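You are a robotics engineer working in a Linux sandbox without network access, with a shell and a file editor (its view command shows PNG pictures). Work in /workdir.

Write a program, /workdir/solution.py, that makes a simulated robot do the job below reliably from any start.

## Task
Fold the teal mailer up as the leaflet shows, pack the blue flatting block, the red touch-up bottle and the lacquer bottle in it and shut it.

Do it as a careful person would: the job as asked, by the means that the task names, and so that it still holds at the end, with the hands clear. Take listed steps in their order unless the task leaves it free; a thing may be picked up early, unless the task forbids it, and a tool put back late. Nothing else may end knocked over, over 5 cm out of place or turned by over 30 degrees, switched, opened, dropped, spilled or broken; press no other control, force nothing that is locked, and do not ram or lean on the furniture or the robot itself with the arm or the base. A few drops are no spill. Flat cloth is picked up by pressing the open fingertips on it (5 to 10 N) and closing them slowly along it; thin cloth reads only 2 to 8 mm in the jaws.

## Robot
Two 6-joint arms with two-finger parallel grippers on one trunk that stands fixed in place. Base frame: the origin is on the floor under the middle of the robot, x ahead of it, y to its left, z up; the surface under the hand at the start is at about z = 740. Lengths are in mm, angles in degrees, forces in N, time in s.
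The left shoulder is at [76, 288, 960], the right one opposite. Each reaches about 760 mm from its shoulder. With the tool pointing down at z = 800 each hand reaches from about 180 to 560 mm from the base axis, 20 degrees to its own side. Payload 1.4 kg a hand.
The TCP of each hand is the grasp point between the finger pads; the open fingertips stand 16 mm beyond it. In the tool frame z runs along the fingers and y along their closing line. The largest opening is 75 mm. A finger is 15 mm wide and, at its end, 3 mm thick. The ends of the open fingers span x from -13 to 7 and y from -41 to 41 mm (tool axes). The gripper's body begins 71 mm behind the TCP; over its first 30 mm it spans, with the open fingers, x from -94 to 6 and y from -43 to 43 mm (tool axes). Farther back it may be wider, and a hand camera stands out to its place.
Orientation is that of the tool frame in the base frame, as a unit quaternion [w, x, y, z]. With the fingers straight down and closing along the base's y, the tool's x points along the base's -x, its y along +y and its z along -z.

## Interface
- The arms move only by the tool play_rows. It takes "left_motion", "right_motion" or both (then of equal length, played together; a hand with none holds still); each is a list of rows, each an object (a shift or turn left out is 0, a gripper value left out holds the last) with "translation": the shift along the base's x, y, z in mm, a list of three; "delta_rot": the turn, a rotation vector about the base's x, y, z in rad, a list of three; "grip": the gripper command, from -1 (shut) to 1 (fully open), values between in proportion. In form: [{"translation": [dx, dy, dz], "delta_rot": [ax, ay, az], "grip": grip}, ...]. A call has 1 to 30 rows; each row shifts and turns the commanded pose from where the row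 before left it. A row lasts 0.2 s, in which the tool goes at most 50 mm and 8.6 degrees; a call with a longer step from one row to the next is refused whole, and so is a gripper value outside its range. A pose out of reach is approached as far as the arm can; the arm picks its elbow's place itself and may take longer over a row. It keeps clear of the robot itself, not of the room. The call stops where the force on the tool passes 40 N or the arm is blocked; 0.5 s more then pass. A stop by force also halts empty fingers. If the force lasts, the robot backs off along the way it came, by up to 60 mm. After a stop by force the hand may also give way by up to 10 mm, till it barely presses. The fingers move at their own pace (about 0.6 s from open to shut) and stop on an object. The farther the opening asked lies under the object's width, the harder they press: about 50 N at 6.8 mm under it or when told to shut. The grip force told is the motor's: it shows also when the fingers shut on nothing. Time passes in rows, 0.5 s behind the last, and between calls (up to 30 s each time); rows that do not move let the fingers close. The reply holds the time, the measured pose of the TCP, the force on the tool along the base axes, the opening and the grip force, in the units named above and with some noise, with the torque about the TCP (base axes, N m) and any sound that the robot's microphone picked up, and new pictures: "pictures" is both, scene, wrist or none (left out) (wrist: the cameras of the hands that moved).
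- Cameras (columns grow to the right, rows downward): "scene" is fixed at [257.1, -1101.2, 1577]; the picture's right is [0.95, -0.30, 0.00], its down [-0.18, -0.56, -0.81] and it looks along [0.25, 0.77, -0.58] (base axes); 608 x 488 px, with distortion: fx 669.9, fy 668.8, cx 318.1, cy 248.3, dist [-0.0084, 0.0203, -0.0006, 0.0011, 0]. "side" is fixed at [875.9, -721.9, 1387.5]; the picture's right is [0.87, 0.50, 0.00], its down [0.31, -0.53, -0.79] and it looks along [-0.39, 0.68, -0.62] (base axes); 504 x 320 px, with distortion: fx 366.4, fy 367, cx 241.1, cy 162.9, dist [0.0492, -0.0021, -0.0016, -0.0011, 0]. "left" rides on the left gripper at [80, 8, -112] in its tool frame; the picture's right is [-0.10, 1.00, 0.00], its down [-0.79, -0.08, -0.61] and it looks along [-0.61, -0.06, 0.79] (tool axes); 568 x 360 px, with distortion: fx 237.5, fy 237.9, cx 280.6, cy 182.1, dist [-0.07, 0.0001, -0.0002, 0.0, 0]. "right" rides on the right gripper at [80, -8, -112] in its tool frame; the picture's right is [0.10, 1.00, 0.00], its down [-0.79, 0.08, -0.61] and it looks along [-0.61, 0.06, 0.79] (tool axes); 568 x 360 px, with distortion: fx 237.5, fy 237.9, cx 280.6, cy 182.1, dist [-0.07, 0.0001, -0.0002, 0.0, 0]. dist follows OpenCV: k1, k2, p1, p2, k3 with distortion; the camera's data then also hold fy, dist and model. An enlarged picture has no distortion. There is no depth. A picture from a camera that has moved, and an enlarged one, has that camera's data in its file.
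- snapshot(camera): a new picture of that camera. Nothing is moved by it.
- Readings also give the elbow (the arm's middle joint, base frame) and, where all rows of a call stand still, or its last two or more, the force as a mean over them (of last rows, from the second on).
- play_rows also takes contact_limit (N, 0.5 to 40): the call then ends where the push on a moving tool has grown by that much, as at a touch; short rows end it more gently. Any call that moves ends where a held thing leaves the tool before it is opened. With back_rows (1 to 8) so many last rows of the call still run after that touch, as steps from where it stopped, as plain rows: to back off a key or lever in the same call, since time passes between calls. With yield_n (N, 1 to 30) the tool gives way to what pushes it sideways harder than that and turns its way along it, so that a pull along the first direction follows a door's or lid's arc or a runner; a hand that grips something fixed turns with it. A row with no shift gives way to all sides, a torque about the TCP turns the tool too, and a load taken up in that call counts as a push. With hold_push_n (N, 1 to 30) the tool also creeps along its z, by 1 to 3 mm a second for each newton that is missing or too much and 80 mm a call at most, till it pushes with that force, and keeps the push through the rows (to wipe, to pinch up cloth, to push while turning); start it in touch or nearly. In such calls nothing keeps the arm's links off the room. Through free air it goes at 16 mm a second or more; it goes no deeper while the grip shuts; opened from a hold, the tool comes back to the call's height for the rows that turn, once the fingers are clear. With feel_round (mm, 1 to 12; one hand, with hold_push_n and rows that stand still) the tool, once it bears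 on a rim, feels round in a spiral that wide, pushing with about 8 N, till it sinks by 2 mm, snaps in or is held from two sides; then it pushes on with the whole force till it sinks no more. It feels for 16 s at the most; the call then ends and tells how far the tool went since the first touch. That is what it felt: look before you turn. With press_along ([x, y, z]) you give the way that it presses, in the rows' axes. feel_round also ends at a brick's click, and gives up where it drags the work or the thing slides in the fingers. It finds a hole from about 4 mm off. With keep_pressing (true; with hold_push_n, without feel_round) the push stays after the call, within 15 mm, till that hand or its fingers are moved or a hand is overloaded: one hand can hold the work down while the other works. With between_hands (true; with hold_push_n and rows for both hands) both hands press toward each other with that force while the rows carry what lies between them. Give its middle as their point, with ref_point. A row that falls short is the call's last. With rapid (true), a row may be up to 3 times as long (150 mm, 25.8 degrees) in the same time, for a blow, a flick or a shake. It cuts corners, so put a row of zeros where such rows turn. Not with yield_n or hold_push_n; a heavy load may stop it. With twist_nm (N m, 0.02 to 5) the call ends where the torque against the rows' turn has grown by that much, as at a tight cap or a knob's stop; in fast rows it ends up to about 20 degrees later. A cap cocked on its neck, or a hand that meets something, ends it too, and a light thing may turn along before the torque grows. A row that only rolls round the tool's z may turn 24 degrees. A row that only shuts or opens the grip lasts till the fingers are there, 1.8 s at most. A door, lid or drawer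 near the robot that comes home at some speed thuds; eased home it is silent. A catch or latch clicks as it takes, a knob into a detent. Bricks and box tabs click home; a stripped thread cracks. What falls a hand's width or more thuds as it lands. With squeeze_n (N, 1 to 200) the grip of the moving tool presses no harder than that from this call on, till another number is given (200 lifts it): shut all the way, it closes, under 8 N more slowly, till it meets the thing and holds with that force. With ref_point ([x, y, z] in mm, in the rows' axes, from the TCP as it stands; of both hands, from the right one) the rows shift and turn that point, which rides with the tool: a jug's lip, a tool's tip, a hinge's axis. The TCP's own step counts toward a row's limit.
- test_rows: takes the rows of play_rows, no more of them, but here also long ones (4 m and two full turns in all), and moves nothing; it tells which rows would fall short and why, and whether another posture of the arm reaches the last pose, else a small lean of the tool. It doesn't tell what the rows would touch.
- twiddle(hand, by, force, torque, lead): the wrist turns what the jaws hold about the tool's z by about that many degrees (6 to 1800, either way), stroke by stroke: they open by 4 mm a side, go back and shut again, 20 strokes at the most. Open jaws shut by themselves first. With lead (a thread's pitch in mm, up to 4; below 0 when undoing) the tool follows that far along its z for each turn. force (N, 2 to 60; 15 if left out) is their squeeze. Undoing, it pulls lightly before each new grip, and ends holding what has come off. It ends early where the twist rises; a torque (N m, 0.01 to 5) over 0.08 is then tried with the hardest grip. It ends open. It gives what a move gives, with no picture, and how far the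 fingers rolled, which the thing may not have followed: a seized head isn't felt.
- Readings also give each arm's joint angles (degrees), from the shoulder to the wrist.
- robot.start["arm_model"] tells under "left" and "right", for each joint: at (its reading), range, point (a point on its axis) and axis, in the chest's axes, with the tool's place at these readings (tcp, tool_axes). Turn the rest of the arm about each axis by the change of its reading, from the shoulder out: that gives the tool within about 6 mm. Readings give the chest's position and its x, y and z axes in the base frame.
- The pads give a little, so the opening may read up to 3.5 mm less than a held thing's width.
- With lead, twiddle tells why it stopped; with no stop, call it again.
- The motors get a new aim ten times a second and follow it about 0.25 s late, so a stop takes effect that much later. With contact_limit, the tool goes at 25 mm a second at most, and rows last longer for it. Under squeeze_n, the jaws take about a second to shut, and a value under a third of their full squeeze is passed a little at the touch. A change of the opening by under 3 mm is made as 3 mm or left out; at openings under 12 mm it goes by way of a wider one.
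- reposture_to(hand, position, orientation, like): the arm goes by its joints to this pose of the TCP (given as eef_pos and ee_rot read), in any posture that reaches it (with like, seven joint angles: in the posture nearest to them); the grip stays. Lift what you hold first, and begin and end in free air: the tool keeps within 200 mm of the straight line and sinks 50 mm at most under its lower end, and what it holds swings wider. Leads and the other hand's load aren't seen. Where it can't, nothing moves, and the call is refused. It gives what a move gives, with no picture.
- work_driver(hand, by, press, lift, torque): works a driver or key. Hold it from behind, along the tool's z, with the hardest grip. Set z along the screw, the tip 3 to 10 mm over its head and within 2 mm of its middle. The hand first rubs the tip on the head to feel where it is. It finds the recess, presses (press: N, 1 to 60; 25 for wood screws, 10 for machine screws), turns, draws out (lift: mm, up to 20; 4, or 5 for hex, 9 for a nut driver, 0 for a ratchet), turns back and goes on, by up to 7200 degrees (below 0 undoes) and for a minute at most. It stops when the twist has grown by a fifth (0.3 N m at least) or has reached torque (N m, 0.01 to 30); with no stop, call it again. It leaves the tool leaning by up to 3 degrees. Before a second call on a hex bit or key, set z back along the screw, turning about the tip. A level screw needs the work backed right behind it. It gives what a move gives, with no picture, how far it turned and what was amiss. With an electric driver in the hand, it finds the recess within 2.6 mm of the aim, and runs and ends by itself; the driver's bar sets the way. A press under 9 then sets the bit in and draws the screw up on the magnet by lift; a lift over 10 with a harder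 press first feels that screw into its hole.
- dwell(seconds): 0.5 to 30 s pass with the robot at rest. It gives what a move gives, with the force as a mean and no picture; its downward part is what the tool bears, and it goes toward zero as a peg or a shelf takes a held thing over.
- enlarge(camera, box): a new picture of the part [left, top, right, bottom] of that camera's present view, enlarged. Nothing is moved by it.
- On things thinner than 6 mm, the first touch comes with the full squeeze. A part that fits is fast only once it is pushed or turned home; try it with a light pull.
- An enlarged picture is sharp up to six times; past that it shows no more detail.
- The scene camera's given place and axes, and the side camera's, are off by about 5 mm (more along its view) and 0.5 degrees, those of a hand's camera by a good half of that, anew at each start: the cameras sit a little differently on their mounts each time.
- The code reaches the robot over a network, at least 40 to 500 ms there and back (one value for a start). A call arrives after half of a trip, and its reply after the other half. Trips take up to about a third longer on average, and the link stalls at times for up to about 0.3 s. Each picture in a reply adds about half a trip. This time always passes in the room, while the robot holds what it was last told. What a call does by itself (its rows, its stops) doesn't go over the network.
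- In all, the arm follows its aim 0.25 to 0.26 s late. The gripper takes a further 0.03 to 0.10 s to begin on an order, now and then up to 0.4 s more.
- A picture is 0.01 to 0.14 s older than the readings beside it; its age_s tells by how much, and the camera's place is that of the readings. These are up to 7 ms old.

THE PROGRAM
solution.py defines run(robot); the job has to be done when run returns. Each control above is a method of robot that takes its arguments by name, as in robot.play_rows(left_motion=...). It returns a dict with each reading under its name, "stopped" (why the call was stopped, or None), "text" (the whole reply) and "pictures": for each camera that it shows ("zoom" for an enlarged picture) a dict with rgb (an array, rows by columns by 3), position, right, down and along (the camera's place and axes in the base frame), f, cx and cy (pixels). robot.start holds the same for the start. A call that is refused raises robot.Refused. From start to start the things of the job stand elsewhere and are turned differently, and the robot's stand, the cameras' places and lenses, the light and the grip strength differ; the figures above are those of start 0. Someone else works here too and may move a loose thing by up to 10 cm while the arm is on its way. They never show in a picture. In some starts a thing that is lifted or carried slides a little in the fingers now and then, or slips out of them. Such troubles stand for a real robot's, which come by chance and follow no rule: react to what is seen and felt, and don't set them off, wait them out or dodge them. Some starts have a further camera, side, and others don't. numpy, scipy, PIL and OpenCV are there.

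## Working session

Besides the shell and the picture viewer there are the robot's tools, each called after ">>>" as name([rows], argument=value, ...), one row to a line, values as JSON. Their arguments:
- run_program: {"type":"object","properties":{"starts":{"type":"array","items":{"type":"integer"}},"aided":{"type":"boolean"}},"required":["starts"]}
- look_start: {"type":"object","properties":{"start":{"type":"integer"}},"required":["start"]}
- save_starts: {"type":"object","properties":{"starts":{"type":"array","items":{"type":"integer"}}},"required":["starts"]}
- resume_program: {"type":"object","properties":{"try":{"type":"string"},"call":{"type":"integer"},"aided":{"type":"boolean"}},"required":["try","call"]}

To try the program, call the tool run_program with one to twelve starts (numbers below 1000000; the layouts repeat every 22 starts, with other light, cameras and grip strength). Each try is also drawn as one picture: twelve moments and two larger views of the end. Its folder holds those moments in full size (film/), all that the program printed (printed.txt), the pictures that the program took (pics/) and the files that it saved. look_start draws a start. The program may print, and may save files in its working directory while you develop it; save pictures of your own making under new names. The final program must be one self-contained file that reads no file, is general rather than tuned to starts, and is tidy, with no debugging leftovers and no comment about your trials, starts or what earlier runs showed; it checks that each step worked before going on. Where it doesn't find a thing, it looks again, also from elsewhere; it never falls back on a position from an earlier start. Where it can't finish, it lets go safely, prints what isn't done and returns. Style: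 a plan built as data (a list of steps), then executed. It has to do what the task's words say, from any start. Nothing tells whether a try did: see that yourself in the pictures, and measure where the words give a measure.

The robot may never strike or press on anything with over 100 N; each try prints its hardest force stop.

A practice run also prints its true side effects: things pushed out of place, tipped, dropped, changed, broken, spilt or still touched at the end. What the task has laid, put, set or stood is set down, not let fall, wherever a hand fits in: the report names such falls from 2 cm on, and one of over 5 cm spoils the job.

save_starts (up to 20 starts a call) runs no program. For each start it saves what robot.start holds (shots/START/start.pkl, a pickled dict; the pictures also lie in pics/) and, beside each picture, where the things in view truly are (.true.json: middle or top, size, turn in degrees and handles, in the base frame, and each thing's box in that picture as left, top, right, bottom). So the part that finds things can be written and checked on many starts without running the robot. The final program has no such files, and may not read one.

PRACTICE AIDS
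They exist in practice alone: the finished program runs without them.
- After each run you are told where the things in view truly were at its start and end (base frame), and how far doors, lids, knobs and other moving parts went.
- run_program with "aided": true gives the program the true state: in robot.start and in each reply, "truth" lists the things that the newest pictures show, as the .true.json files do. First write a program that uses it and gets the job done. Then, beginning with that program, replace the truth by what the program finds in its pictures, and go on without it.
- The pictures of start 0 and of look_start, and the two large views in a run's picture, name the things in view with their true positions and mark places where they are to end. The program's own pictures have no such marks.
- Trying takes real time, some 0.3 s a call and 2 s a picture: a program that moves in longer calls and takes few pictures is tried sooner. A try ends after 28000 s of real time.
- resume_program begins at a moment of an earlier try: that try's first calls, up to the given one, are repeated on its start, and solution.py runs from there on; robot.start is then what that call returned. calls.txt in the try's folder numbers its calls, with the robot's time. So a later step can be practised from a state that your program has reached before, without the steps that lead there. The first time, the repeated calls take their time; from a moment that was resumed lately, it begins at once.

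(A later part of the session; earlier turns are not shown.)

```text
truly, at the end (base frame, mm): teal mailer middle [395.0, -15.0, 741.0], turned -93.0 degrees; blue flatting block middle [393.0, -45.0, 753.0], turned 177.0 degrees; teal mailer inside top [399.0, -15.0, 743.0], turned -93.0 degrees; red touch-up bottle middle [418.0, 19.0, 763.0], turned 120.0 degrees; lacquer bottle middle [385.0, 12.0, 763.0], turned 160.0 degrees; teal mailer right wall top middle [390.0, -97.0, 806.0], turned to 90.8 degrees (shut 90.0, open 0.0); teal mailer right front ear middle [363.0, -96.0, 773.0], turned to 89.4 degrees (shut 90.0, open 0.0); teal mailer left wall top middle [400.0, 68.0, 807.0], turned to 90.1 degrees (shut 90.0, open 0.0); teal mailer right outer wall middle [390.0, -101.0, 774.0], turned to 89.6 degrees (shut 90.0, open 0.0); teal mailer right inner wall middle [391.0, -93.0, 775.0], turned to 88.6 degrees (shut 90.0, open 0.0); teal mailer right lid wing middle [393.0, -90.0, 781.0], turned to 89.1 degrees (shut 90.0, open 0.0); teal mailer left front ear middle [372.0, 69.0, 773.0], turned to 89.4 degrees (shut 90.0, open 0.0); teal mailer right back ear middle [417.0, -99.0, 772.0], turned to 89.4 degrees (shut 90.0, open 0.0); teal mailer left outer wall middle [400.0, 71.0, 774.0], turned to 89.6 degrees (shut 90.0, open 0.0); teal mailer left inner wall middle [399.0, 64.0, 775.0], turned to 89.2 degrees (shut 90.0, open 0.0); teal mailer left lid wing middle [401.0, 58.0, 781.0], turned to 92.9 degrees (shut 90.0, open 0.0)
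truly, parts that move: teal mailer front wall turns from 90 (shut) to 0 (open) degrees: 0 at the start, -13.1 to 139.1 on the way, 89.2 at the end; teal mailer left front ear turns from 90 (shut) to 0 (open) degrees: -0 at the start, -8.9 to 156.8 on the way, 89.4 at the end; teal mailer right front ear turns from 90 (shut) to 0 (open) degrees: -0 at the start, -8.9 to 155.9 on the way, 89.4 at the end; teal mailer left outer wall turns from 90 (shut) to 0 (open) degrees: -0 at the start, -0.2 to 90.4 on the way, 89.6 at the end; teal mailer right outer wall turns from 90 (shut) to 0 (open) degrees: -0 at the start, -2 to 90.5 on the way, 89.6 at the end; teal mailer left wall top turns from 90 (shut) to 0 (open) degrees: -0 at the start, -0.4 to 98.2 on the way, 90.1 at the end; teal mailer right wall top turns from 90 (shut) to 0 (open) degrees: -0 at the start, -0.3 to 96 on the way, 90.8 at the end; teal mailer left inner wall turns from 90 (shut) to 0 (open) degrees: -0 at the start, -0 to 110.8 on the way, 89.2 at the end
The mailer is folded, packed and shut.

start 120: the program ran to its end; ended at 1186 s after 650 calls; force stops 0; side effects: none; picture: runs/104_start120/film.png
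truly, at the start (base frame, mm): teal mailer middle [424.0, -76.0, 741.0], turned 27.0 degrees; blue flatting block middle [459.0, -359.0, 750.0], turned -144.0 degrees; teal mailer inside top [422.0, -72.0, 743.0], turned 27.0 degrees; red touch-up bottle middle [298.0, 211.0, 760.0], turned 175.0 degrees; lacquer bottle middle [546.0, 157.0, 760.0], turned -158.0 degrees; teal mailer lid middle [349.0, 67.0, 741.0], turned to -0.0 degrees (shut 90.0, open 0.0); teal mailer tuck flap middle [314.0, 135.0, 741.0], turned to -0.0 degrees (shut 90.0, open 0.0); teal mailer left lid wing middle [263.0, 21.0, 741.0], turned to 0.0 degrees (shut 90.0, open 0.0); teal mailer back wall middle [386.0, -4.0, 741.0], turned to -0.0 degrees (shut 90.0, open 0.0); teal mailer right lid wing middle [437.0, 112.0, 741.0], turned to 0.0 degrees (shut 90.0, open 0.0); teal mailer left outer wall middle [319.0, -131.0, 741.0], turned to -0.0 degrees (shut 90.0, open 0.0); teal mailer left wall top middle [287.0, -147.0, 741.0], turned to -0.0 degrees (shut 90.0, open 0.0); teal mailer left back ear middle [295.0, -53.0, 741.0], turned to 0.0 degrees (shut 90.0, open 0.0); teal mailer left inner wall middle [256.0, -163.0, 741.0], turned to -0.0 degrees (shut 90.0, open 0.0); teal mailer right back ear middle [479.0, 43.0, 741.0], turned to 0.0 degrees (shut 90.0, open 0.0); teal mailer left front ear middle [369.0, -195.0, 741.0], turned to -0.0 degrees (shut 90.0, open 0.0)
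truly, at the end (base frame, mm): teal mailer middle [393.0, -4.0, 741.0], turned -93.0 degrees; blue flatting block middle [389.0, -37.0, 753.0], turned 179.0 degrees; teal mailer inside top [397.0, -4.0, 743.0], turned -93.0 degrees; red touch-up bottle middle [414.0, 29.0, 763.0], turned 173.0 degrees; lacquer bottle middle [379.0, 22.0, 763.0], turned -144.0 degrees; teal mailer right wall top middle [389.0, -86.0, 806.0], turned to 93.2 degrees (shut 90.0, open 0.0); teal mailer left wall top middle [397.0, 79.0, 806.0], turned to 93.6 degrees (shut 90.0, open 0.0); teal mailer right front ear middle [361.0, -85.0, 773.0], turned to 89.4 degrees (shut 90.0, open 0.0); teal mailer left front ear middle [369.0, 80.0, 773.0], turned to 89.5 degrees (shut 90.0, open 0.0); teal mailer right outer wall middle [389.0, -90.0, 774.0], turned to 89.6 degrees (shut 90.0, open 0.0); teal mailer left outer wall middle [397.0, 82.0, 774.0], turned to 89.6 degrees (shut 90.0, open 0.0); teal mailer right inner wall middle [390.0, -83.0, 774.0], turned to 86.2 degrees (shut 90.0, open 0.0); teal mailer right lid wing middle [392.0, -79.0, 781.0], turned to 89.1 degrees (shut 90.0, open 0.0); teal mailer left inner wall middle [396.0, 75.0, 774.0], turned to 85.8 degrees (shut 90.0, open 0.0); teal mailer left lid wing middle [398.0, 69.0, 781.0], turned to 93.9 degrees (shut 90.0, open 0.0); teal mailer right back ear middle [416.0, -88.0, 772.0], turned to 89.4 degrees (shut 90.0, open 0.0)
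truly, parts that move: teal mailer lid turns from 90 (shut) to 0 (open) degrees: -0 at the start, -11.1 to 91.5 on the way, 91.5 at the end; teal mailer tuck flap turns from 90 (shut) to 0 (open) degrees: -0 at the start, -0 to 125.8 on the way, 88.1 at the end; teal mailer left lid wing turns from 90 (shut) to 0 (open) degrees: 0 at the start, -3.9 to 161.3 on the way, 93.9 at the end; teal mailer back wall turns from 90 (shut) to 0 (open) degrees: -0 at the start, -0.3 to 147 on the way, 91.2 at the end; teal mailer right lid wing turns from 90 (shut) to 0 (open) degrees: 0 at the start, 0 to 148.1 on the way, 89.1 at the end; teal mailer left outer wall turns from 90 (shut) to 0 (open) degrees: -0 at the start, -0.2 to 90.5 on the way, 89.6 at the end; teal mailer left wall top turns from 90 (shut) to 0 (open) degrees: -0 at the start, -0.5 to 98.8 on the way, 93.6 at the end; teal mailer left back ear turns from 90 (shut) to 0 (open) degrees: 0 at the start, -25.5 to 158.5 on the way, 89.4 at the end
The mailer is folded, packed and shut.

start 121: the program ran to its end; ended at 1348 s after 685 calls; force stops 0; side effects: none; picture: runs/104_start121/film.png
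truly, at the start (base frame, mm): teal mailer middle [458.0, -76.0, 741.0], turned 92.0 degrees; blue flatting block middle [619.0, -299.0, 750.0], turned 81.0 degrees; teal mailer inside top [454.0, -77.0, 743.0], turned 92.0 degrees; red touch-up bottle middle [406.0, 179.0, 760.0], turned 166.0 degrees; lacquer bottle middle [324.0, 155.0, 760.0], turned -82.0 degrees; teal mailer left lid wing middle [300.0, -180.0, 741.0], turned to 0.0 degrees (shut 90.0, open 0.0); teal mailer lid middle [296.0, -81.0, 741.0], turned to -0.0 degrees (shut 90.0, open 0.0); teal mailer left back ear middle [381.0, -183.0, 741.0], turned to 0.0 degrees (shut 90.0, open 0.0); teal mailer tuck flap middle [220.0, -84.0, 741.0], turned to -0.0 degrees (shut 90.0, open 0.0); teal mailer back wall middle [376.0, -79.0, 741.0], turned to -0.0 degrees (shut 90.0, open 0.0); teal mailer left outer wall middle [461.0, -195.0, 741.0], turned to -0.0 degrees (shut 90.0, open 0.0); teal mailer right lid wing middle [294.0, 17.0, 741.0], turned to 0.0 degrees (shut 90.0, open 0.0); teal mailer left wall top middle [462.0, -231.0, 741.0], turned to -0.0 degrees (shut 90.0, open 0.0); teal mailer right back ear middle [374.0, 25.0, 741.0], turned to 0.0 degrees (shut 90.0, open 0.0); teal mailer left inner wall middle [463.0, -266.0, 741.0], turned to -0.0 degrees (shut 90.0, open 0.0); teal mailer left front ear middle [541.0, -178.0, 741.0], turned to -0.0 degrees (shut 90.0, open 0.0)
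truly, at the end (base frame, mm): teal mailer middle [387.0, -5.0, 741.0], turned -91.0 degrees; blue flatting block middle [386.0, -38.0, 753.0], turned -1.0 degrees; teal mailer inside top [391.0, -5.0, 743.0], turned -91.0 degrees; red touch-up bottle middle [408.0, 29.0, 763.0], turned -172.0 degrees; teal mailer right wall top middle [386.0, -88.0, 806.0], turned to 92.3 degrees (shut 90.0, open 0.0); teal mailer left wall top middle [388.0, 77.0, 806.0], turned to 91.1 degrees (shut 90.0, open 0.0); teal mailer right front ear middle [358.0, -88.0, 773.0], turned to 89.4 degrees (shut 90.0, open 0.0); teal mailer right outer wall middle [386.0, -91.0, 774.0], turned to 89.6 degrees (shut 90.0, open 0.0); teal mailer left front ear middle [360.0, 78.0, 773.0], turned to 89.4 degrees (shut 90.0, open 0.0); teal mailer right lid wing middle [388.0, -80.0, 781.0], turned to 89.6 degrees (shut 90.0, open 0.0); teal mailer right inner wall middle [386.0, -84.0, 775.0], turned to 87.1 degrees (shut 90.0, open 0.0); teal mailer left outer wall middle [388.0, 81.0, 774.0], turned to 89.6 degrees (shut 90.0, open 0.0); teal mailer left inner wall middle [388.0, 73.0, 775.0], turned to 88.2 degrees (shut 90.0, open 0.0); teal mailer left lid wing middle [390.0, 69.0, 781.0], turned to 91.3 degrees (shut 90.0, open 0.0); teal mailer right back ear middle [413.0, -88.0, 772.0], turned to 89.4 degrees (shut 90.0, open 0.0); teal mailer left back ear middle [415.0, 77.0, 772.0], turned to 89.4 degrees (shut 90.0, open 0.0)
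truly, parts that move: teal mailer left lid wing turns from 90 (shut) to 0 (open) degrees: 0 at the start, 0 to 153.1 on the way, 91.3 at the end; teal mailer lid turns from 90 (shut) to 0 (open) degrees: -0 at the start, -10.5 to 91.5 on the way, 91 at the end; teal mailer left back ear turns from 90 (shut) to 0 (open) degrees: 0 at the start, -21.3 to 158.2 on the way, 89.4 at the end; teal mailer tuck flap turns from 90 (shut) to 0 (open) degrees: -0 at the start, -0 to 143 on the way, 88.6 at the end; teal mailer back wall turns from 90 (shut) to 0 (open) degrees: -0 at the start, -0.3 to 145.5 on the way, 91.2 at the end; teal mailer left outer wall turns from 90 (shut) to 0 (open) degrees: -0 at the start, -0.2 to 90.5 on the way, 89.6 at the end; teal mailer right lid wing turns from 90 (shut) to 0 (open) degrees: 0 at the start, 0 to 152.7 on the way, 89.6 at the end; teal mailer left wall top turns from 90 (shut) to 0 (open) degrees: -0 at the start, -0.4 to 98.5 on the way, 91.1 at the end
The mailer is folded, packed and shut.

start 122: the program ran to its end; ended at 1408 s after 704 calls; force stops 0; side effects: none; picture: runs/104_start122/film.png
truly, at the start (base frame, mm): teal mailer middle [462.0, -78.0, 741.0], turned 50.0 degrees; blue flatting block middle [377.0, -349.0, 750.0], turned -22.0 degrees; teal mailer inside top [459.0, -76.0, 743.0], turned 50.0 degrees; red touch-up bottle middle [548.0, 189.0, 760.0], turned 120.0 degrees; lacquer bottle middle [368.0, 246.0, 760.0], turned 55.0 degrees; teal mailer left inner wall middle [339.0, -222.0, 741.0], turned to -0.0 degrees (shut 90.0, open 0.0); teal mailer left wall top middle [362.0, -196.0, 741.0], turned to -0.0 degrees (shut 90.0, open 0.0); teal mailer left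 outer wall middle [385.0, -168.0, 741.0], turned to -0.0 degrees (shut 90.0, open 0.0); teal mailer right lid wing middle [403.0, 101.0, 741.0], turned to 0.0 degrees (shut 90.0, open 0.0); teal mailer left back ear middle [334.0, -105.0, 741.0], turned to 0.0 degrees (shut 90.0, open 0.0); teal mailer tuck flap middle [281.0, 76.0, 741.0], turned to -0.0 degrees (shut 90.0, open 0.0); teal mailer left front ear middle [456.0, -209.0, 741.0], turned to -0.0 degrees (shut 90.0, open 0.0); teal mailer lid middle [339.0, 26.0, 741.0], turned to -0.0 degrees (shut 90.0, open 0.0); teal mailer right back ear middle [469.0, 53.0, 741.0], turned to 0.0 degrees (shut 90.0, open 0.0); teal mailer left lid wing middle [276.0, -49.0, 741.0], turned to 0.0 degrees (shut 90.0, open 0.0); teal mailer back wall middle [400.0, -25.0, 741.0], turned to -0.0 degrees (shut 90.0, open 0.0)
truly, at the end (base frame, mm): teal mailer middle [384.0, -13.0, 741.0], turned -93.0 degrees; blue flatting block middle [381.0, -46.0, 753.0], turned -4.0 degrees; red touch-up bottle middle [407.0, 21.0, 763.0], turned 109.0 degrees; lacquer bottle middle [374.0, 15.0, 763.0], turned 59.0 degrees; teal mailer right wall top middle [379.0, -95.0, 807.0], turned to 90.0 degrees (shut 90.0, open 0.0); teal mailer left wall top middle [389.0, 70.0, 806.0], turned to 91.8 degrees (shut 90.0, open 0.0); teal mailer right front ear middle [351.0, -94.0, 773.0], turned to 89.4 degrees (shut 90.0, open 0.0); teal mailer right outer wall middle [379.0, -99.0, 774.0], turned to 89.6 degrees (shut 90.0, open 0.0); teal mailer left front ear middle [361.0, 71.0, 773.0], turned to 89.4 degrees (shut 90.0, open 0.0); teal mailer right inner wall middle [379.0, -92.0, 775.0], turned to 89.4 degrees (shut 90.0, open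 0.0); teal mailer right lid wing middle [382.0, -88.0, 781.0], turned to 89.4 degrees (shut 90.0, open 0.0); teal mailer left outer wall middle [389.0, 73.0, 774.0], turned to 89.6 degrees (shut 90.0, open 0.0); teal mailer left inner wall middle [389.0, 66.0, 775.0], turned to 87.6 degrees (shut 90.0, open 0.0); teal mailer left lid wing middle [390.0, 60.0, 781.0], turned to 92.5 degrees (shut 90.0, open 0.0); teal mailer left back ear middle [416.0, 68.0, 772.0], turned to 89.5 degrees (shut 90.0, open 0.0); teal mailer lid middle [384.0, -13.0, 804.0], turned to 91.5 degrees (shut 90.0, open 0.0)
truly, parts that move: teal mailer left inner wall turns from 90 (shut) to 0 (open) degrees: -0 at the start, -0 to 111.8 on the way, 87.6 at the end; teal mailer left wall top turns from 90 (shut) to 0 (open) degrees: -0 at the start, -0.4 to 98.3 on the way, 91.8 at the end; teal mailer left outer wall turns from 90 (shut) to 0 (open) degrees: -0 at the start, -0.3 to 90.4 on the way, 89.6 at the end; teal mailer right lid wing turns from 90 (shut) to 0 (open) degrees: 0 at the start, 0 to 149.9 on the way, 89.4 at the end; teal mailer left back ear turns from 90 (shut) to 0 (open) degrees: 0 at the start, -17.1 to 161.6 on the way, 89.5 at the end; teal mailer tuck flap turns from 90 (shut) to 0 (open) degrees: -0 at the start, -0.2 to 126.5 on the way, 88.1 at the end; teal mailer left front ear turns from 90 (shut) to 0 (open) degrees: -0 at the start, -10 to 154.7 on the way, 89.4 at the end; teal mailer lid turns from 90 (shut) to 0 (open) degrees: -0 at the start, -10.4 to 91.5 on the way, 91.5 at the end
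The mailer is folded, packed and shut.

start 123: the program ran to its end; ended at 1118 s after 627 calls; force stops 0; side effects: none; picture: runs/104_start123/film.png
truly, at the start (base frame, mm): teal mailer middle [490.0, -190.0, 741.0], turned 18.0 degrees; blue flatting block middle [388.0, -441.0, 750.0], turned 165.0 degrees; teal mailer inside top [489.0, -186.0, 743.0], turned 18.0 degrees; red touch-up bottle middle [367.0, 334.0, 760.0], turned -107.0 degrees; lacquer bottle middle [287.0, 248.0, 760.0], turned 97.0 degrees; teal mailer left inner wall middle [310.0, -249.0, 741.0], turned to -0.0 degrees (shut 90.0, open 0.0); teal mailer left wall top middle [343.0, -238.0, 741.0], turned to -0.0 degrees (shut 90.0, open 0.0); teal mailer left outer wall middle [377.0, -227.0, 741.0], turned to -0.0 degrees (shut 90.0, open 0.0); teal mailer left back ear middle [366.0, -147.0, 741.0], turned to 0.0 degrees (shut 90.0, open 0.0); teal mailer left front ear middle [416.0, -299.0, 741.0], turned to -0.0 degrees (shut 90.0, open 0.0); teal mailer tuck flap middle [415.0, 36.0, 741.0], turned to -0.0 degrees (shut 90.0, open 0.0); teal mailer left lid wing middle [346.0, -68.0, 741.0], turned to 0.0 degrees (shut 90.0, open 0.0); teal mailer back wall middle [464.0, -112.0, 741.0], turned to -0.0 degrees (shut 90.0, open 0.0); teal mailer lid middle [439.0, -37.0, 741.0], turned to -0.0 degrees (shut 90.0, open 0.0); teal mailer front wall middle [515.0, -267.0, 741.0], turned to 0.0 degrees (shut 90.0, open 0.0); teal mailer right lid wing middle [533.0, -6.0, 741.0], turned to 0.0 degrees (shut 90.0, open 0.0)
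truly, at the end (base frame, mm): teal mailer middle [394.0, -7.0, 741.0], turned -95.0 degrees; blue flatting block middle [390.0, -39.0, 753.0], turned 176.0 degrees; teal mailer inside top [398.0, -7.0, 743.0], turned -95.0 degrees; red touch-up bottle middle [419.0, 26.0, 763.0], turned -118.0 degrees; lacquer bottle middle [383.0, 21.0, 763.0], turned 146.0 degrees; teal mailer right wall top middle [387.0, -89.0, 806.0], turned to 92.2 degrees (shut 90.0, open 0.0); teal mailer left wall top middle [401.0, 76.0, 807.0], turned to 90.1 degrees (shut 90.0, open 0.0); teal mailer left front ear middle [373.0, 78.0, 773.0], turned to 89.4 degrees (shut 90.0, open 0.0); teal mailer right front ear middle [359.0, -87.0, 773.0], turned to 89.4 degrees (shut 90.0, open 0.0); teal mailer right outer wall middle [387.0, -92.0, 774.0], turned to 89.6 degrees (shut 90.0, open 0.0); teal mailer left outer wall middle [401.0, 79.0, 774.0], turned to 89.6 degrees (shut 90.0, open 0.0); teal mailer right inner wall middle [387.0, -85.0, 775.0], turned to 87.2 degrees (shut 90.0, open 0.0); teal mailer right lid wing middle [390.0, -81.0, 781.0], turned to 90.1 degrees (shut 90.0, open 0.0); teal mailer left inner wall middle [401.0, 72.0, 775.0], turned to 89.3 degrees (shut 90.0, open 0.0); teal mailer left lid wing middle [402.0, 66.0, 781.0], turned to 93.6 degrees (shut 90.0, open 0.0); teal mailer right back ear middle [414.0, -91.0, 772.0], turned to 89.4 degrees (shut 90.0, open 0.0)
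truly, parts that move: teal mailer left inner wall turns from 90 (shut) to 0 (open) degrees: -0 at the start, -0 to 109.9 on the way, 89.3 at the end; teal mailer left wall top turns from 90 (shut) to 0 (open) degrees: -0 at the start, -0.4 to 98.1 on the way, 90.1 at the end; teal mailer left outer wall turns from 90 (shut) to 0 (open) degrees: -0 at the start, -0.2 to 90.4 on the way, 89.6 at the end; teal mailer left back ear turns from 90 (shut) to 0 (open) degrees: 0 at the start, -13.8 to 162.5 on the way, 89.4 at the end; teal mailer left front ear turns from 90 (shut) to 0 (open) degrees: -0 at the start, -15.9 to 152.5 on the way, 89.4 at the end; teal mailer tuck flap turns from 90 (shut) to 0 (open) degrees: -0 at the start, -0 to 127.6 on the way, 88.1 at the end; teal mailer left lid wing turns from 90 (shut) to 0 (open) degrees: 0 at the start, 0 to 157.6 on the way, 93.6 at the end; teal mailer back wall turns from 90 (shut) to 0 (open) degrees: -0 at the start, -0.3 to 142.8 on the way, 91.2 at the end
The mailer is folded, packed and shut.

start 124: the program ran to its end; ended at 1197 s after 652 calls; force stops 0; side effects: none; picture: runs/104_start124/film.png
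truly, at the start (base frame, mm): teal mailer middle [458.0, 70.0, 741.0], turned -79.0 degrees; blue flatting block middle [618.0, -130.0, 750.0], turned 114.0 degrees; teal mailer inside top [462.0, 71.0, 743.0], turned -79.0 degrees; red touch-up bottle middle [536.0, 385.0, 760.0], turned 116.0 degrees; lacquer bottle middle [636.0, 336.0, 760.0], turned 73.0 degrees; teal mailer right front ear middle [399.0, -47.0, 741.0], turned to -0.0 degrees (shut 90.0, open 0.0); teal mailer left front ear middle [360.0, 158.0, 741.0], turned to -0.0 degrees (shut 90.0, open 0.0); teal mailer front wall middle [378.0, 55.0, 741.0], turned to 0.0 degrees (shut 90.0, open 0.0); teal mailer right outer wall middle [480.0, -46.0, 741.0], turned to -0.0 degrees (shut 90.0, open 0.0); teal mailer left inner wall middle [422.0, 256.0, 741.0], turned to -0.0 degrees (shut 90.0, open 0.0); teal mailer right wall top middle [487.0, -81.0, 741.0], turned to -0.0 degrees (shut 90.0, open 0.0); teal mailer left wall top middle [429.0, 222.0, 741.0], turned to -0.0 degrees (shut 90.0, open 0.0); teal mailer right inner wall middle [493.0, -115.0, 741.0], turned to -0.0 degrees (shut 90.0, open 0.0); teal mailer left outer wall middle [435.0, 187.0, 741.0], turned to -0.0 degrees (shut 90.0, open 0.0); teal mailer left back ear middle [517.0, 187.0, 741.0], turned to 0.0 degrees (shut 90.0, open 0.0); teal mailer right back ear middle [556.0, -17.0, 741.0], turned to 0.0 degrees (shut 90.0, open 0.0)
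truly, at the end (base frame, mm): teal mailer middle [411.0, -21.0, 741.0], turned -90.0 degrees; blue flatting block middle [417.0, -54.0, 753.0], turned 2.0 degrees; teal mailer inside top [415.0, -21.0, 743.0], turned -90.0 degrees; red touch-up bottle middle [437.0, 15.0, 763.0], turned 153.0 degrees; lacquer bottle middle [399.0, 4.0, 763.0], turned 69.0 degrees; teal mailer right wall top middle [410.0, -104.0, 807.0], turned to 90.3 degrees (shut 90.0, open 0.0); teal mailer right front ear middle [382.0, -104.0, 773.0], turned to 89.4 degrees (shut 90.0, open 0.0); teal mailer right outer wall middle [410.0, -107.0, 774.0], turned to 89.6 degrees (shut 90.0, open 0.0); teal mailer right inner wall middle [410.0, -100.0, 775.0], turned to 89.1 degrees (shut 90.0, open 0.0); teal mailer right lid wing middle [412.0, -94.0, 781.0], turned to 93.8 degrees (shut 90.0, open 0.0); teal mailer right back ear middle [437.0, -104.0, 772.0], turned to 89.5 degrees (shut 90.0, open 0.0); teal mailer left wall top middle [411.0, 62.0, 806.0], turned to 91.8 degrees (shut 90.0, open 0.0); teal mailer left front ear middle [383.0, 62.0, 773.0], turned to 89.4 degrees (shut 90.0, open 0.0); teal mailer left outer wall middle [411.0, 65.0, 774.0], turned to 89.6 degrees (shut 90.0, open 0.0); teal mailer lid middle [411.0, -21.0, 804.0], turned to 91.4 degrees (shut 90.0, open 0.0); teal mailer left inner wall middle [411.0, 58.0, 775.0], turned to 87.5 degrees (shut 90.0, open 0.0)
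truly, parts that move: teal mailer right front ear turns from 90 (shut) to 0 (open) degrees: -0 at the start, -3.7 to 154 on the way, 89.4 at the end; teal mailer left front ear turns from 90 (shut) to 0 (open) degrees: -0 at the start, -3.7 to 156.5 on the way, 89.4 at the end; teal mailer front wall turns from 90 (shut) to 0 (open) degrees: 0 at the start, -14.9 to 136.5 on the way, 89.2 at the end; teal mailer right outer wall turns from 90 (shut) to 0 (open) degrees: -0 at the start, -1.4 to 90.5 on the way, 89.6 at the end; teal mailer left inner wall turns from 90 (shut) to 0 (open) degrees: -0 at the start, -0 to 111.6 on the way, 87.5 at the end; teal mailer right wall top turns from 90 (shut) to 0 (open) degrees: -0 at the start, -0.6 to 91.5 on the way, 90.3 at the end; teal mailer left wall top turns from 90 (shut) to 0 (open) degrees: -0 at the start, -0.4 to 98.6 on the way, 91.8 at the end; teal mailer right inner wall turns from 90 (shut) to 0 (open) degrees: -0 at the start, -0.2 to 111.2 on the way, 89.1 at the end
The mailer is folded, packed and shut.

start 127: the program ran to its end; ended at 1249 s after 663 calls; force stops 0; side effects: none; picture: runs/104_start127/film.png
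truly, at the start (base frame, mm): teal mailer middle [546.0, 104.0, 741.0], turned 108.0 degrees; blue flatting block middle [310.0, -202.0, 750.0], turned -135.0 degrees; teal mailer inside top [542.0, 102.0, 743.0], turned 108.0 degrees; red touch-up bottle middle [277.0, 453.0, 760.0], turned -65.0 degrees; lacquer bottle middle [477.0, 384.0, 760.0], turned -81.0 degrees; teal mailer tuck flap middle [320.0, 31.0, 741.0], turned to -0.0 degrees (shut 90.0, open 0.0); teal mailer lid middle [392.0, 54.0, 741.0], turned to -0.0 degrees (shut 90.0, open 0.0); teal mailer left lid wing middle [423.0, -39.0, 741.0], turned to 0.0 degrees (shut 90.0, open 0.0); teal mailer right lid wing middle [363.0, 148.0, 741.0], turned to 0.0 degrees (shut 90.0, open 0.0); teal mailer right inner wall middle [488.0, 284.0, 741.0], turned to -0.0 degrees (shut 90.0, open 0.0); teal mailer back wall middle [468.0, 79.0, 741.0], turned to -0.0 degrees (shut 90.0, open 0.0); teal mailer right back ear middle [438.0, 178.0, 741.0], turned to 0.0 degrees (shut 90.0, open 0.0); teal mailer right wall top middle [499.0, 251.0, 741.0], turned to -0.0 degrees (shut 90.0, open 0.0); teal mailer left back ear middle [502.0, -20.0, 741.0], turned to 0.0 degrees (shut 90.0, open 0.0); teal mailer right outer wall middle [510.0, 216.0, 741.0], turned to -0.0 degrees (shut 90.0, open 0.0); teal mailer right front ear middle [591.0, 227.0, 741.0], turned to -0.0 degrees (shut 90.0, open 0.0)
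truly, at the end (base frame, mm): teal mailer middle [368.0, -7.0, 741.0], turned -92.0 degrees; blue flatting block middle [369.0, -38.0, 753.0], turned 177.0 degrees; teal mailer inside top [372.0, -7.0, 743.0], turned -92.0 degrees; red touch-up bottle middle [399.0, 28.0, 763.0], turned -139.0 degrees; teal mailer right wall top middle [366.0, -89.0, 806.0], turned to 93.4 degrees (shut 90.0, open 0.0); teal mailer right front ear middle [338.0, -88.0, 773.0], turned to 89.4 degrees (shut 90.0, open 0.0); teal mailer right outer wall middle [365.0, -92.0, 774.0], turned to 89.6 degrees (shut 90.0, open 0.0); teal mailer right lid wing middle [368.0, -81.0, 781.0], turned to 89.7 degrees (shut 90.0, open 0.0); teal mailer right inner wall middle [366.0, -85.0, 774.0], turned to 85.9 degrees (shut 90.0, open 0.0); teal mailer left wall top middle [371.0, 76.0, 806.0], turned to 90.4 degrees (shut 90.0, open 0.0); teal mailer left front ear middle [343.0, 77.0, 773.0], turned to 89.4 degrees (shut 90.0, open 0.0); teal mailer left outer wall middle [371.0, 79.0, 774.0], turned to 89.6 degrees (shut 90.0, open 0.0); teal mailer left inner wall middle [371.0, 72.0, 775.0], turned to 88.9 degrees (shut 90.0, open 0.0); teal mailer left lid wing middle [373.0, 68.0, 781.0], turned to 90.2 degrees (shut 90.0, open 0.0); teal mailer left back ear middle [398.0, 75.0, 772.0], turned to 89.4 degrees (shut 90.0, open 0.0); teal mailer lid middle [369.0, -7.0, 805.0], turned to 91.1 degrees (shut 90.0, open 0.0)
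truly, parts that move: teal mailer tuck flap turns from 90 (shut) to 0 (open) degrees: -0 at the start, -0 to 142.1 on the way, 88.5 at the end; teal mailer lid turns from 90 (shut) to 0 (open) degrees: -0 at the start, -11.5 to 91.5 on the way, 91.1 at the end; teal mailer left lid wing turns from 90 (shut) to 0 (open) degrees: 0 at the start, 0 to 151.6 on the way, 90.2 at the end; teal mailer right lid wing turns from 90 (shut) to 0 (open) degrees: 0 at the start, 0 to 152.4 on the way, 89.7 at the end; teal mailer right inner wall turns from 90 (shut) to 0 (open) degrees: -0 at the start, -0 to 111.1 on the way, 85.9 at the end; teal mailer back wall turns from 90 (shut) to 0 (open) degrees: -0 at the start, -0.2 to 146.5 on the way, 91.2 at the end; teal mailer right back ear turns from 90 (shut) to 0 (open) degrees: 0 at the start, -24 to 158.5 on the way, 89.4 at the end; teal mailer right wall top turns from 90 (shut) to 0 (open) degrees: -0 at the start, -0.2 to 98.8 on the way, 93.4 at the end
The mailer is folded, packed and shut.
```

```bash
cd /workdir; python - <<'E'
import glob,os,cv2,numpy as np
tiles=[]
for r in sorted(glob.glob('runs/104_*')):
    rights=sorted(glob.glob(r+'/pics/*_right.png'),key=lambda f:int(os.path.basename(f).split('_')[0]))
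    row=[]
    for f in (rights[-7],rights[-1]):
        im=cv2.imread(f); b,g,rr=[im[...,i].astype(float) for i in range(3)]
        t=((np.minimum(g,b)-rr)/(b+g+rr+60)>0.07).astype(np.uint8)
        n,l,st,c=cv2.connectedComponentsWithStats(cv2.dilate(t,np.ones((5,5)))); k=1+st[1:,4].argmax(); x,y=c[k].astype(int)
        im=cv2.copyMakeBorder(im,100,100,100,100,0)[y+15:y+185,x+15:x+185]
        im=cv2.resize(im,(300,300),interpolation=cv2.INTER_CUBIC); im=(255*(im/255.)**0.75).astype(np.uint8)
        cv2.putText(im,r[-3:]+' '+os.path.basename(f)[:3],(4,16),0,0.55,(0,255,255),1); row.append(im)
    tiles.append(np.hstack(row))
cv2.imwrite('m.jpg',np.vstack([np.hstack(tiles[i:i+3]) for i in range(0,12,3)]))
E
grep -n -i "force\|stop" runs/104_start115/calls.txt | head
```

```text
(no output)
```

View /workdir/m.jpg

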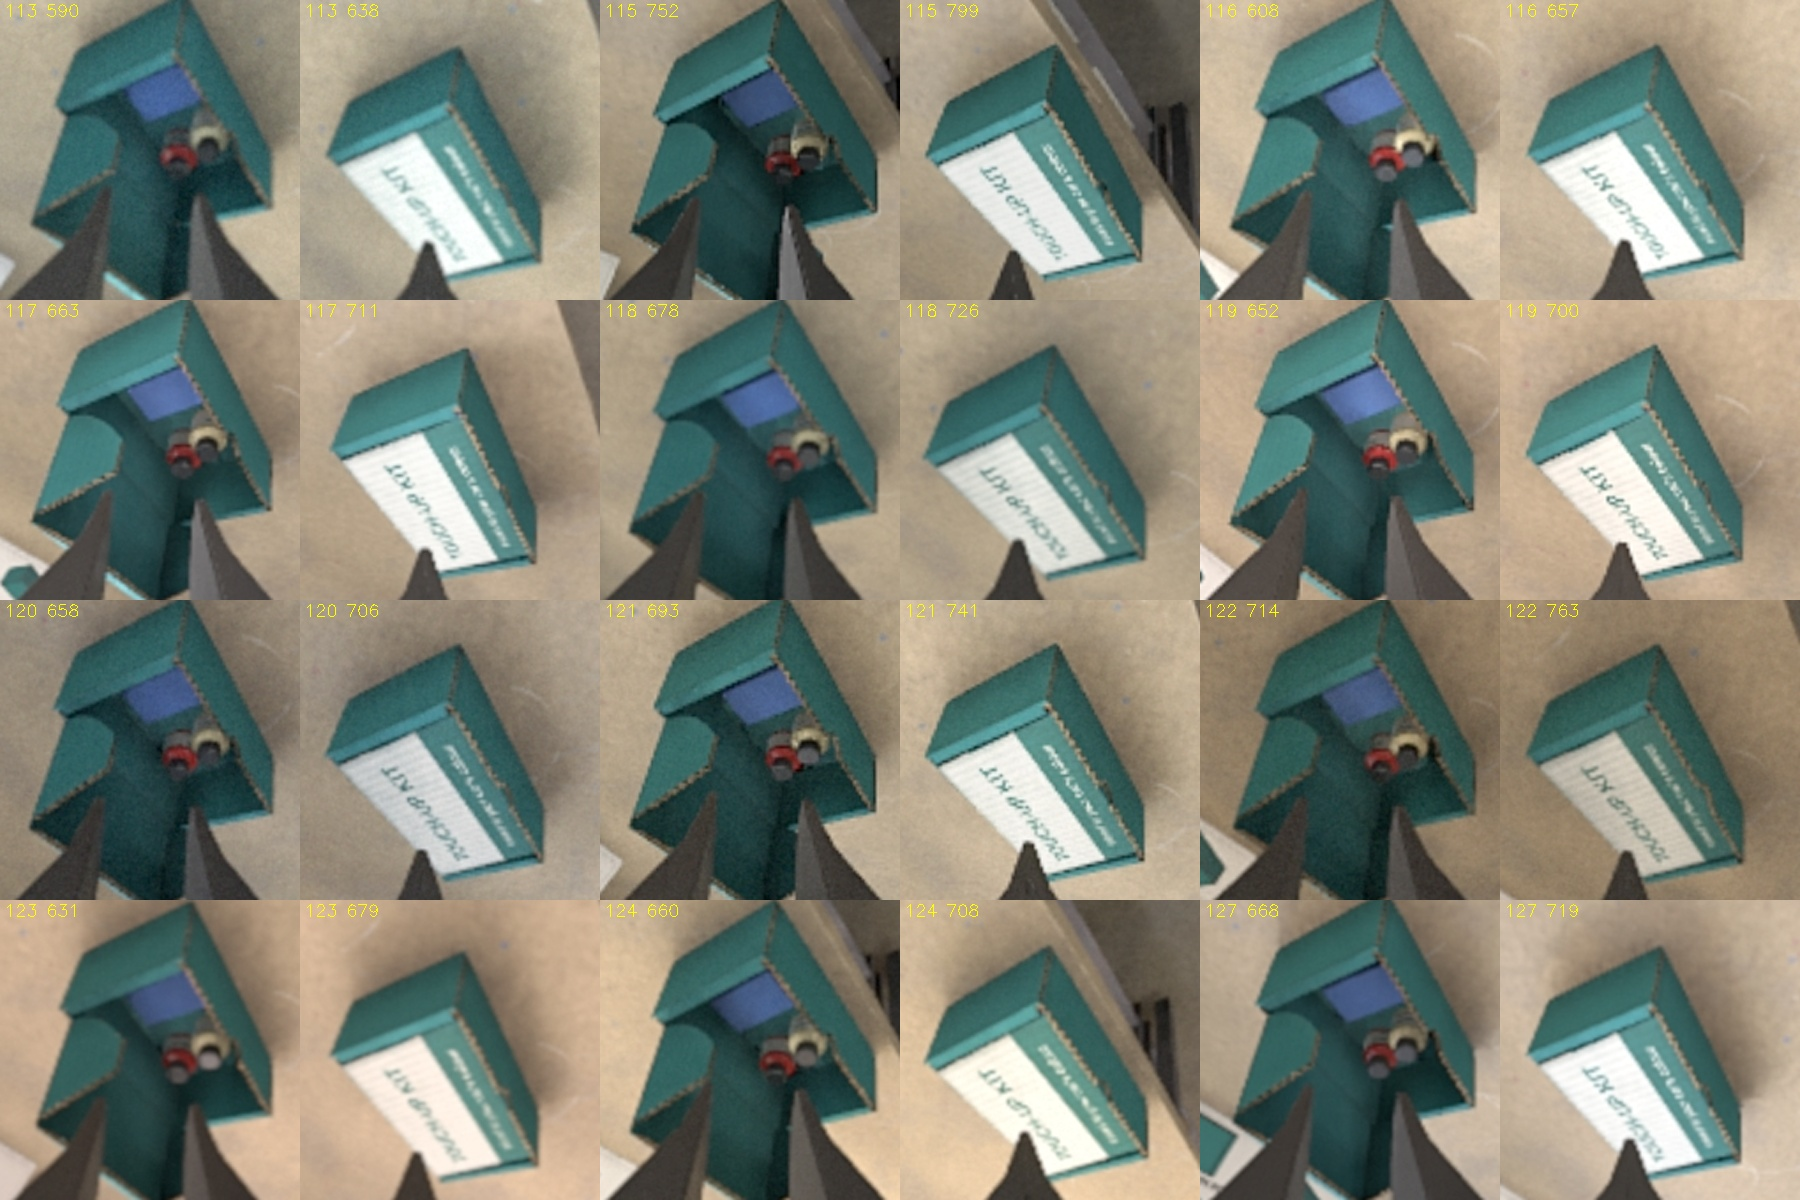

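View /workdir/runs/104_start115/film.png

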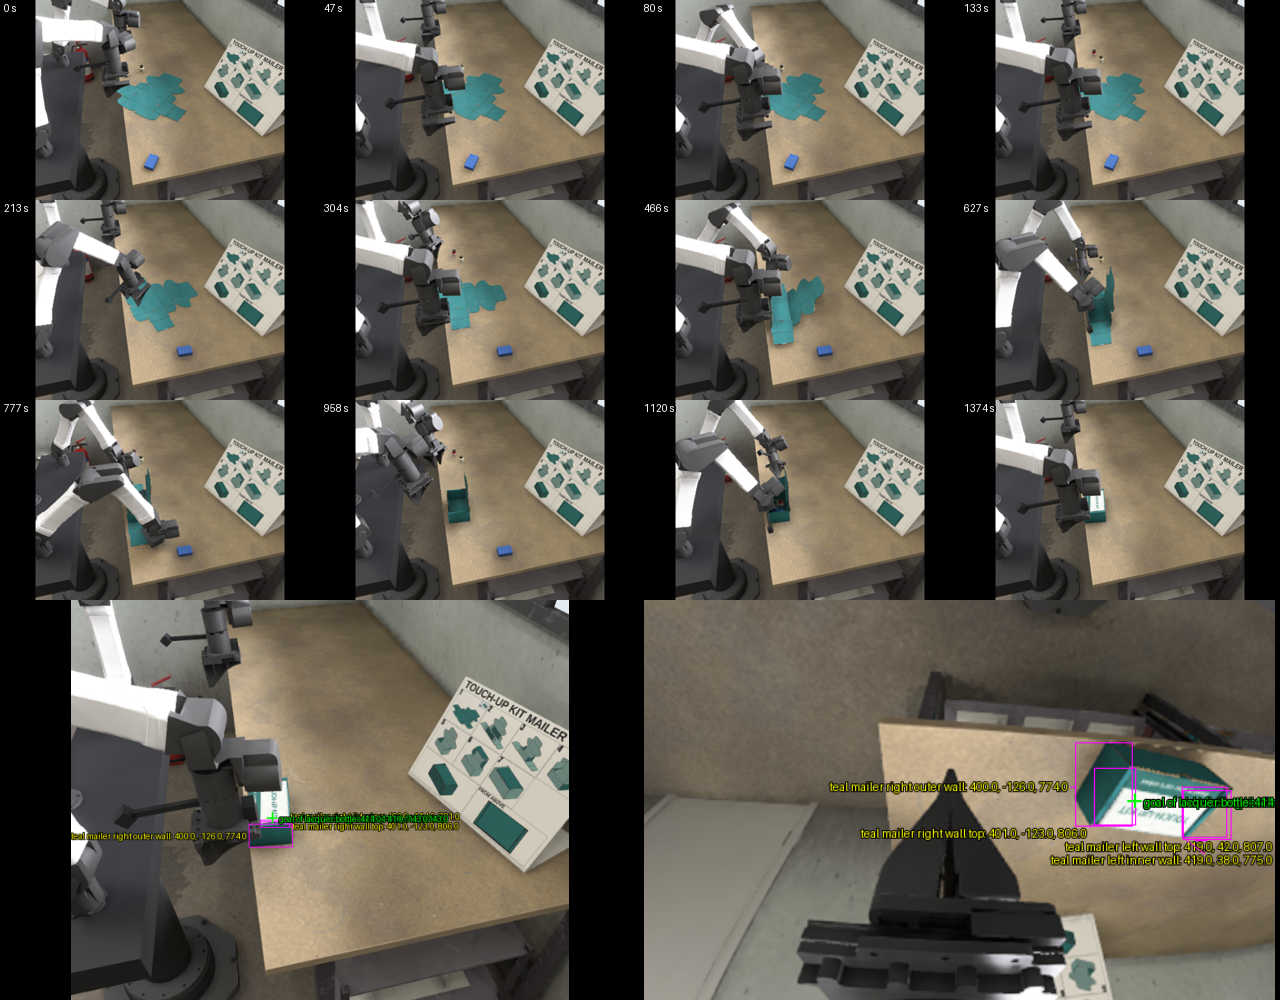

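```bash
cd /workdir; cmp solution.py runs/104_start127/solution.py && echo same; grep -n -i -E "open\(|pickle|truth|note\(|peek\(|imwrite|debug|trial|start ?[0-9]|TODO|import " solution.py; grep -n "print(" solution.py; grep -n "^ *#" solution.py | cut -c1-150; cat runs/104_*/printed.txt | sort | uniq -c
```

```text
same
7:import re
9:import cv2
10:import numpy as np
11:from scipy.spatial.transform import Rotation
2211:            print(f"Could not {goal}: {trouble}")
2220:            print("Not done: " + "; ".join(goal for goal, _ in plan[index:]))
2223:    print("The mailer is folded, packed and shut.")
16:# in the tool's axes: the middle of the fingertips, and their corner on the camera's side
28:# ---------------------------------------------------------------- geometry
81:# ---------------------------------------------------------------- the mailer
82:# Its frame lies under the middle of the floor panel: u to the right, v toward the lid, w up.
143:# the white patch on the lid's outer face
187:# ---------------------------------------------------------------- the arms
303:# ---------------------------------------------------------------- pictures
605:# ---------------------------------------------------------------- fitting the model to the pictures
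828:# ---------------------------------------------------------------- moving and looking
966:# ---------------------------------------------------------------- finding the blank and the bench
1147:# ---------------------------------------------------------------- sliding the flat blank into place
1149:# as u + i v: the point that the blank turns about, its outermost corners, and where and which way it can be pushed
1194:    # at long reach, a fingertip pushed straight away from the shoulder digs into the bench
1272:# ---------------------------------------------------------------- the front and back walls and their ears
1274:# where the left hand carries the blank by its front wall
1537:# ---------------------------------------------------------------- the side walls
1593:# the fingers' way as they roll the inner wall over: across, height, lean and gap, as for over_side
1657:# ---------------------------------------------------------------- the lid
1732:# the left fingertips' way round to the back wall: u, v, w and how far the hand is turned toward the wall
1781:# lid and tuck angles, the fingertips' places as for astride, and the downward push
1784:# the near fingertip's v and w, and the lid's angle under the far one
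1857:# ---------------------------------------------------------------- the things to pack
1862:# places in the box as u, v and the hand's pitch
1865:# the robot's stand as a box: middle, axes, half sizes
2157:# ---------------------------------------------------------------- the plan
      1 Could not crease the front and back walls: the right hand missed the side wall
      1 Could not fold the right wing in: the right wing stands at 86 degrees
     12 The mailer is folded, packed and shut.
```

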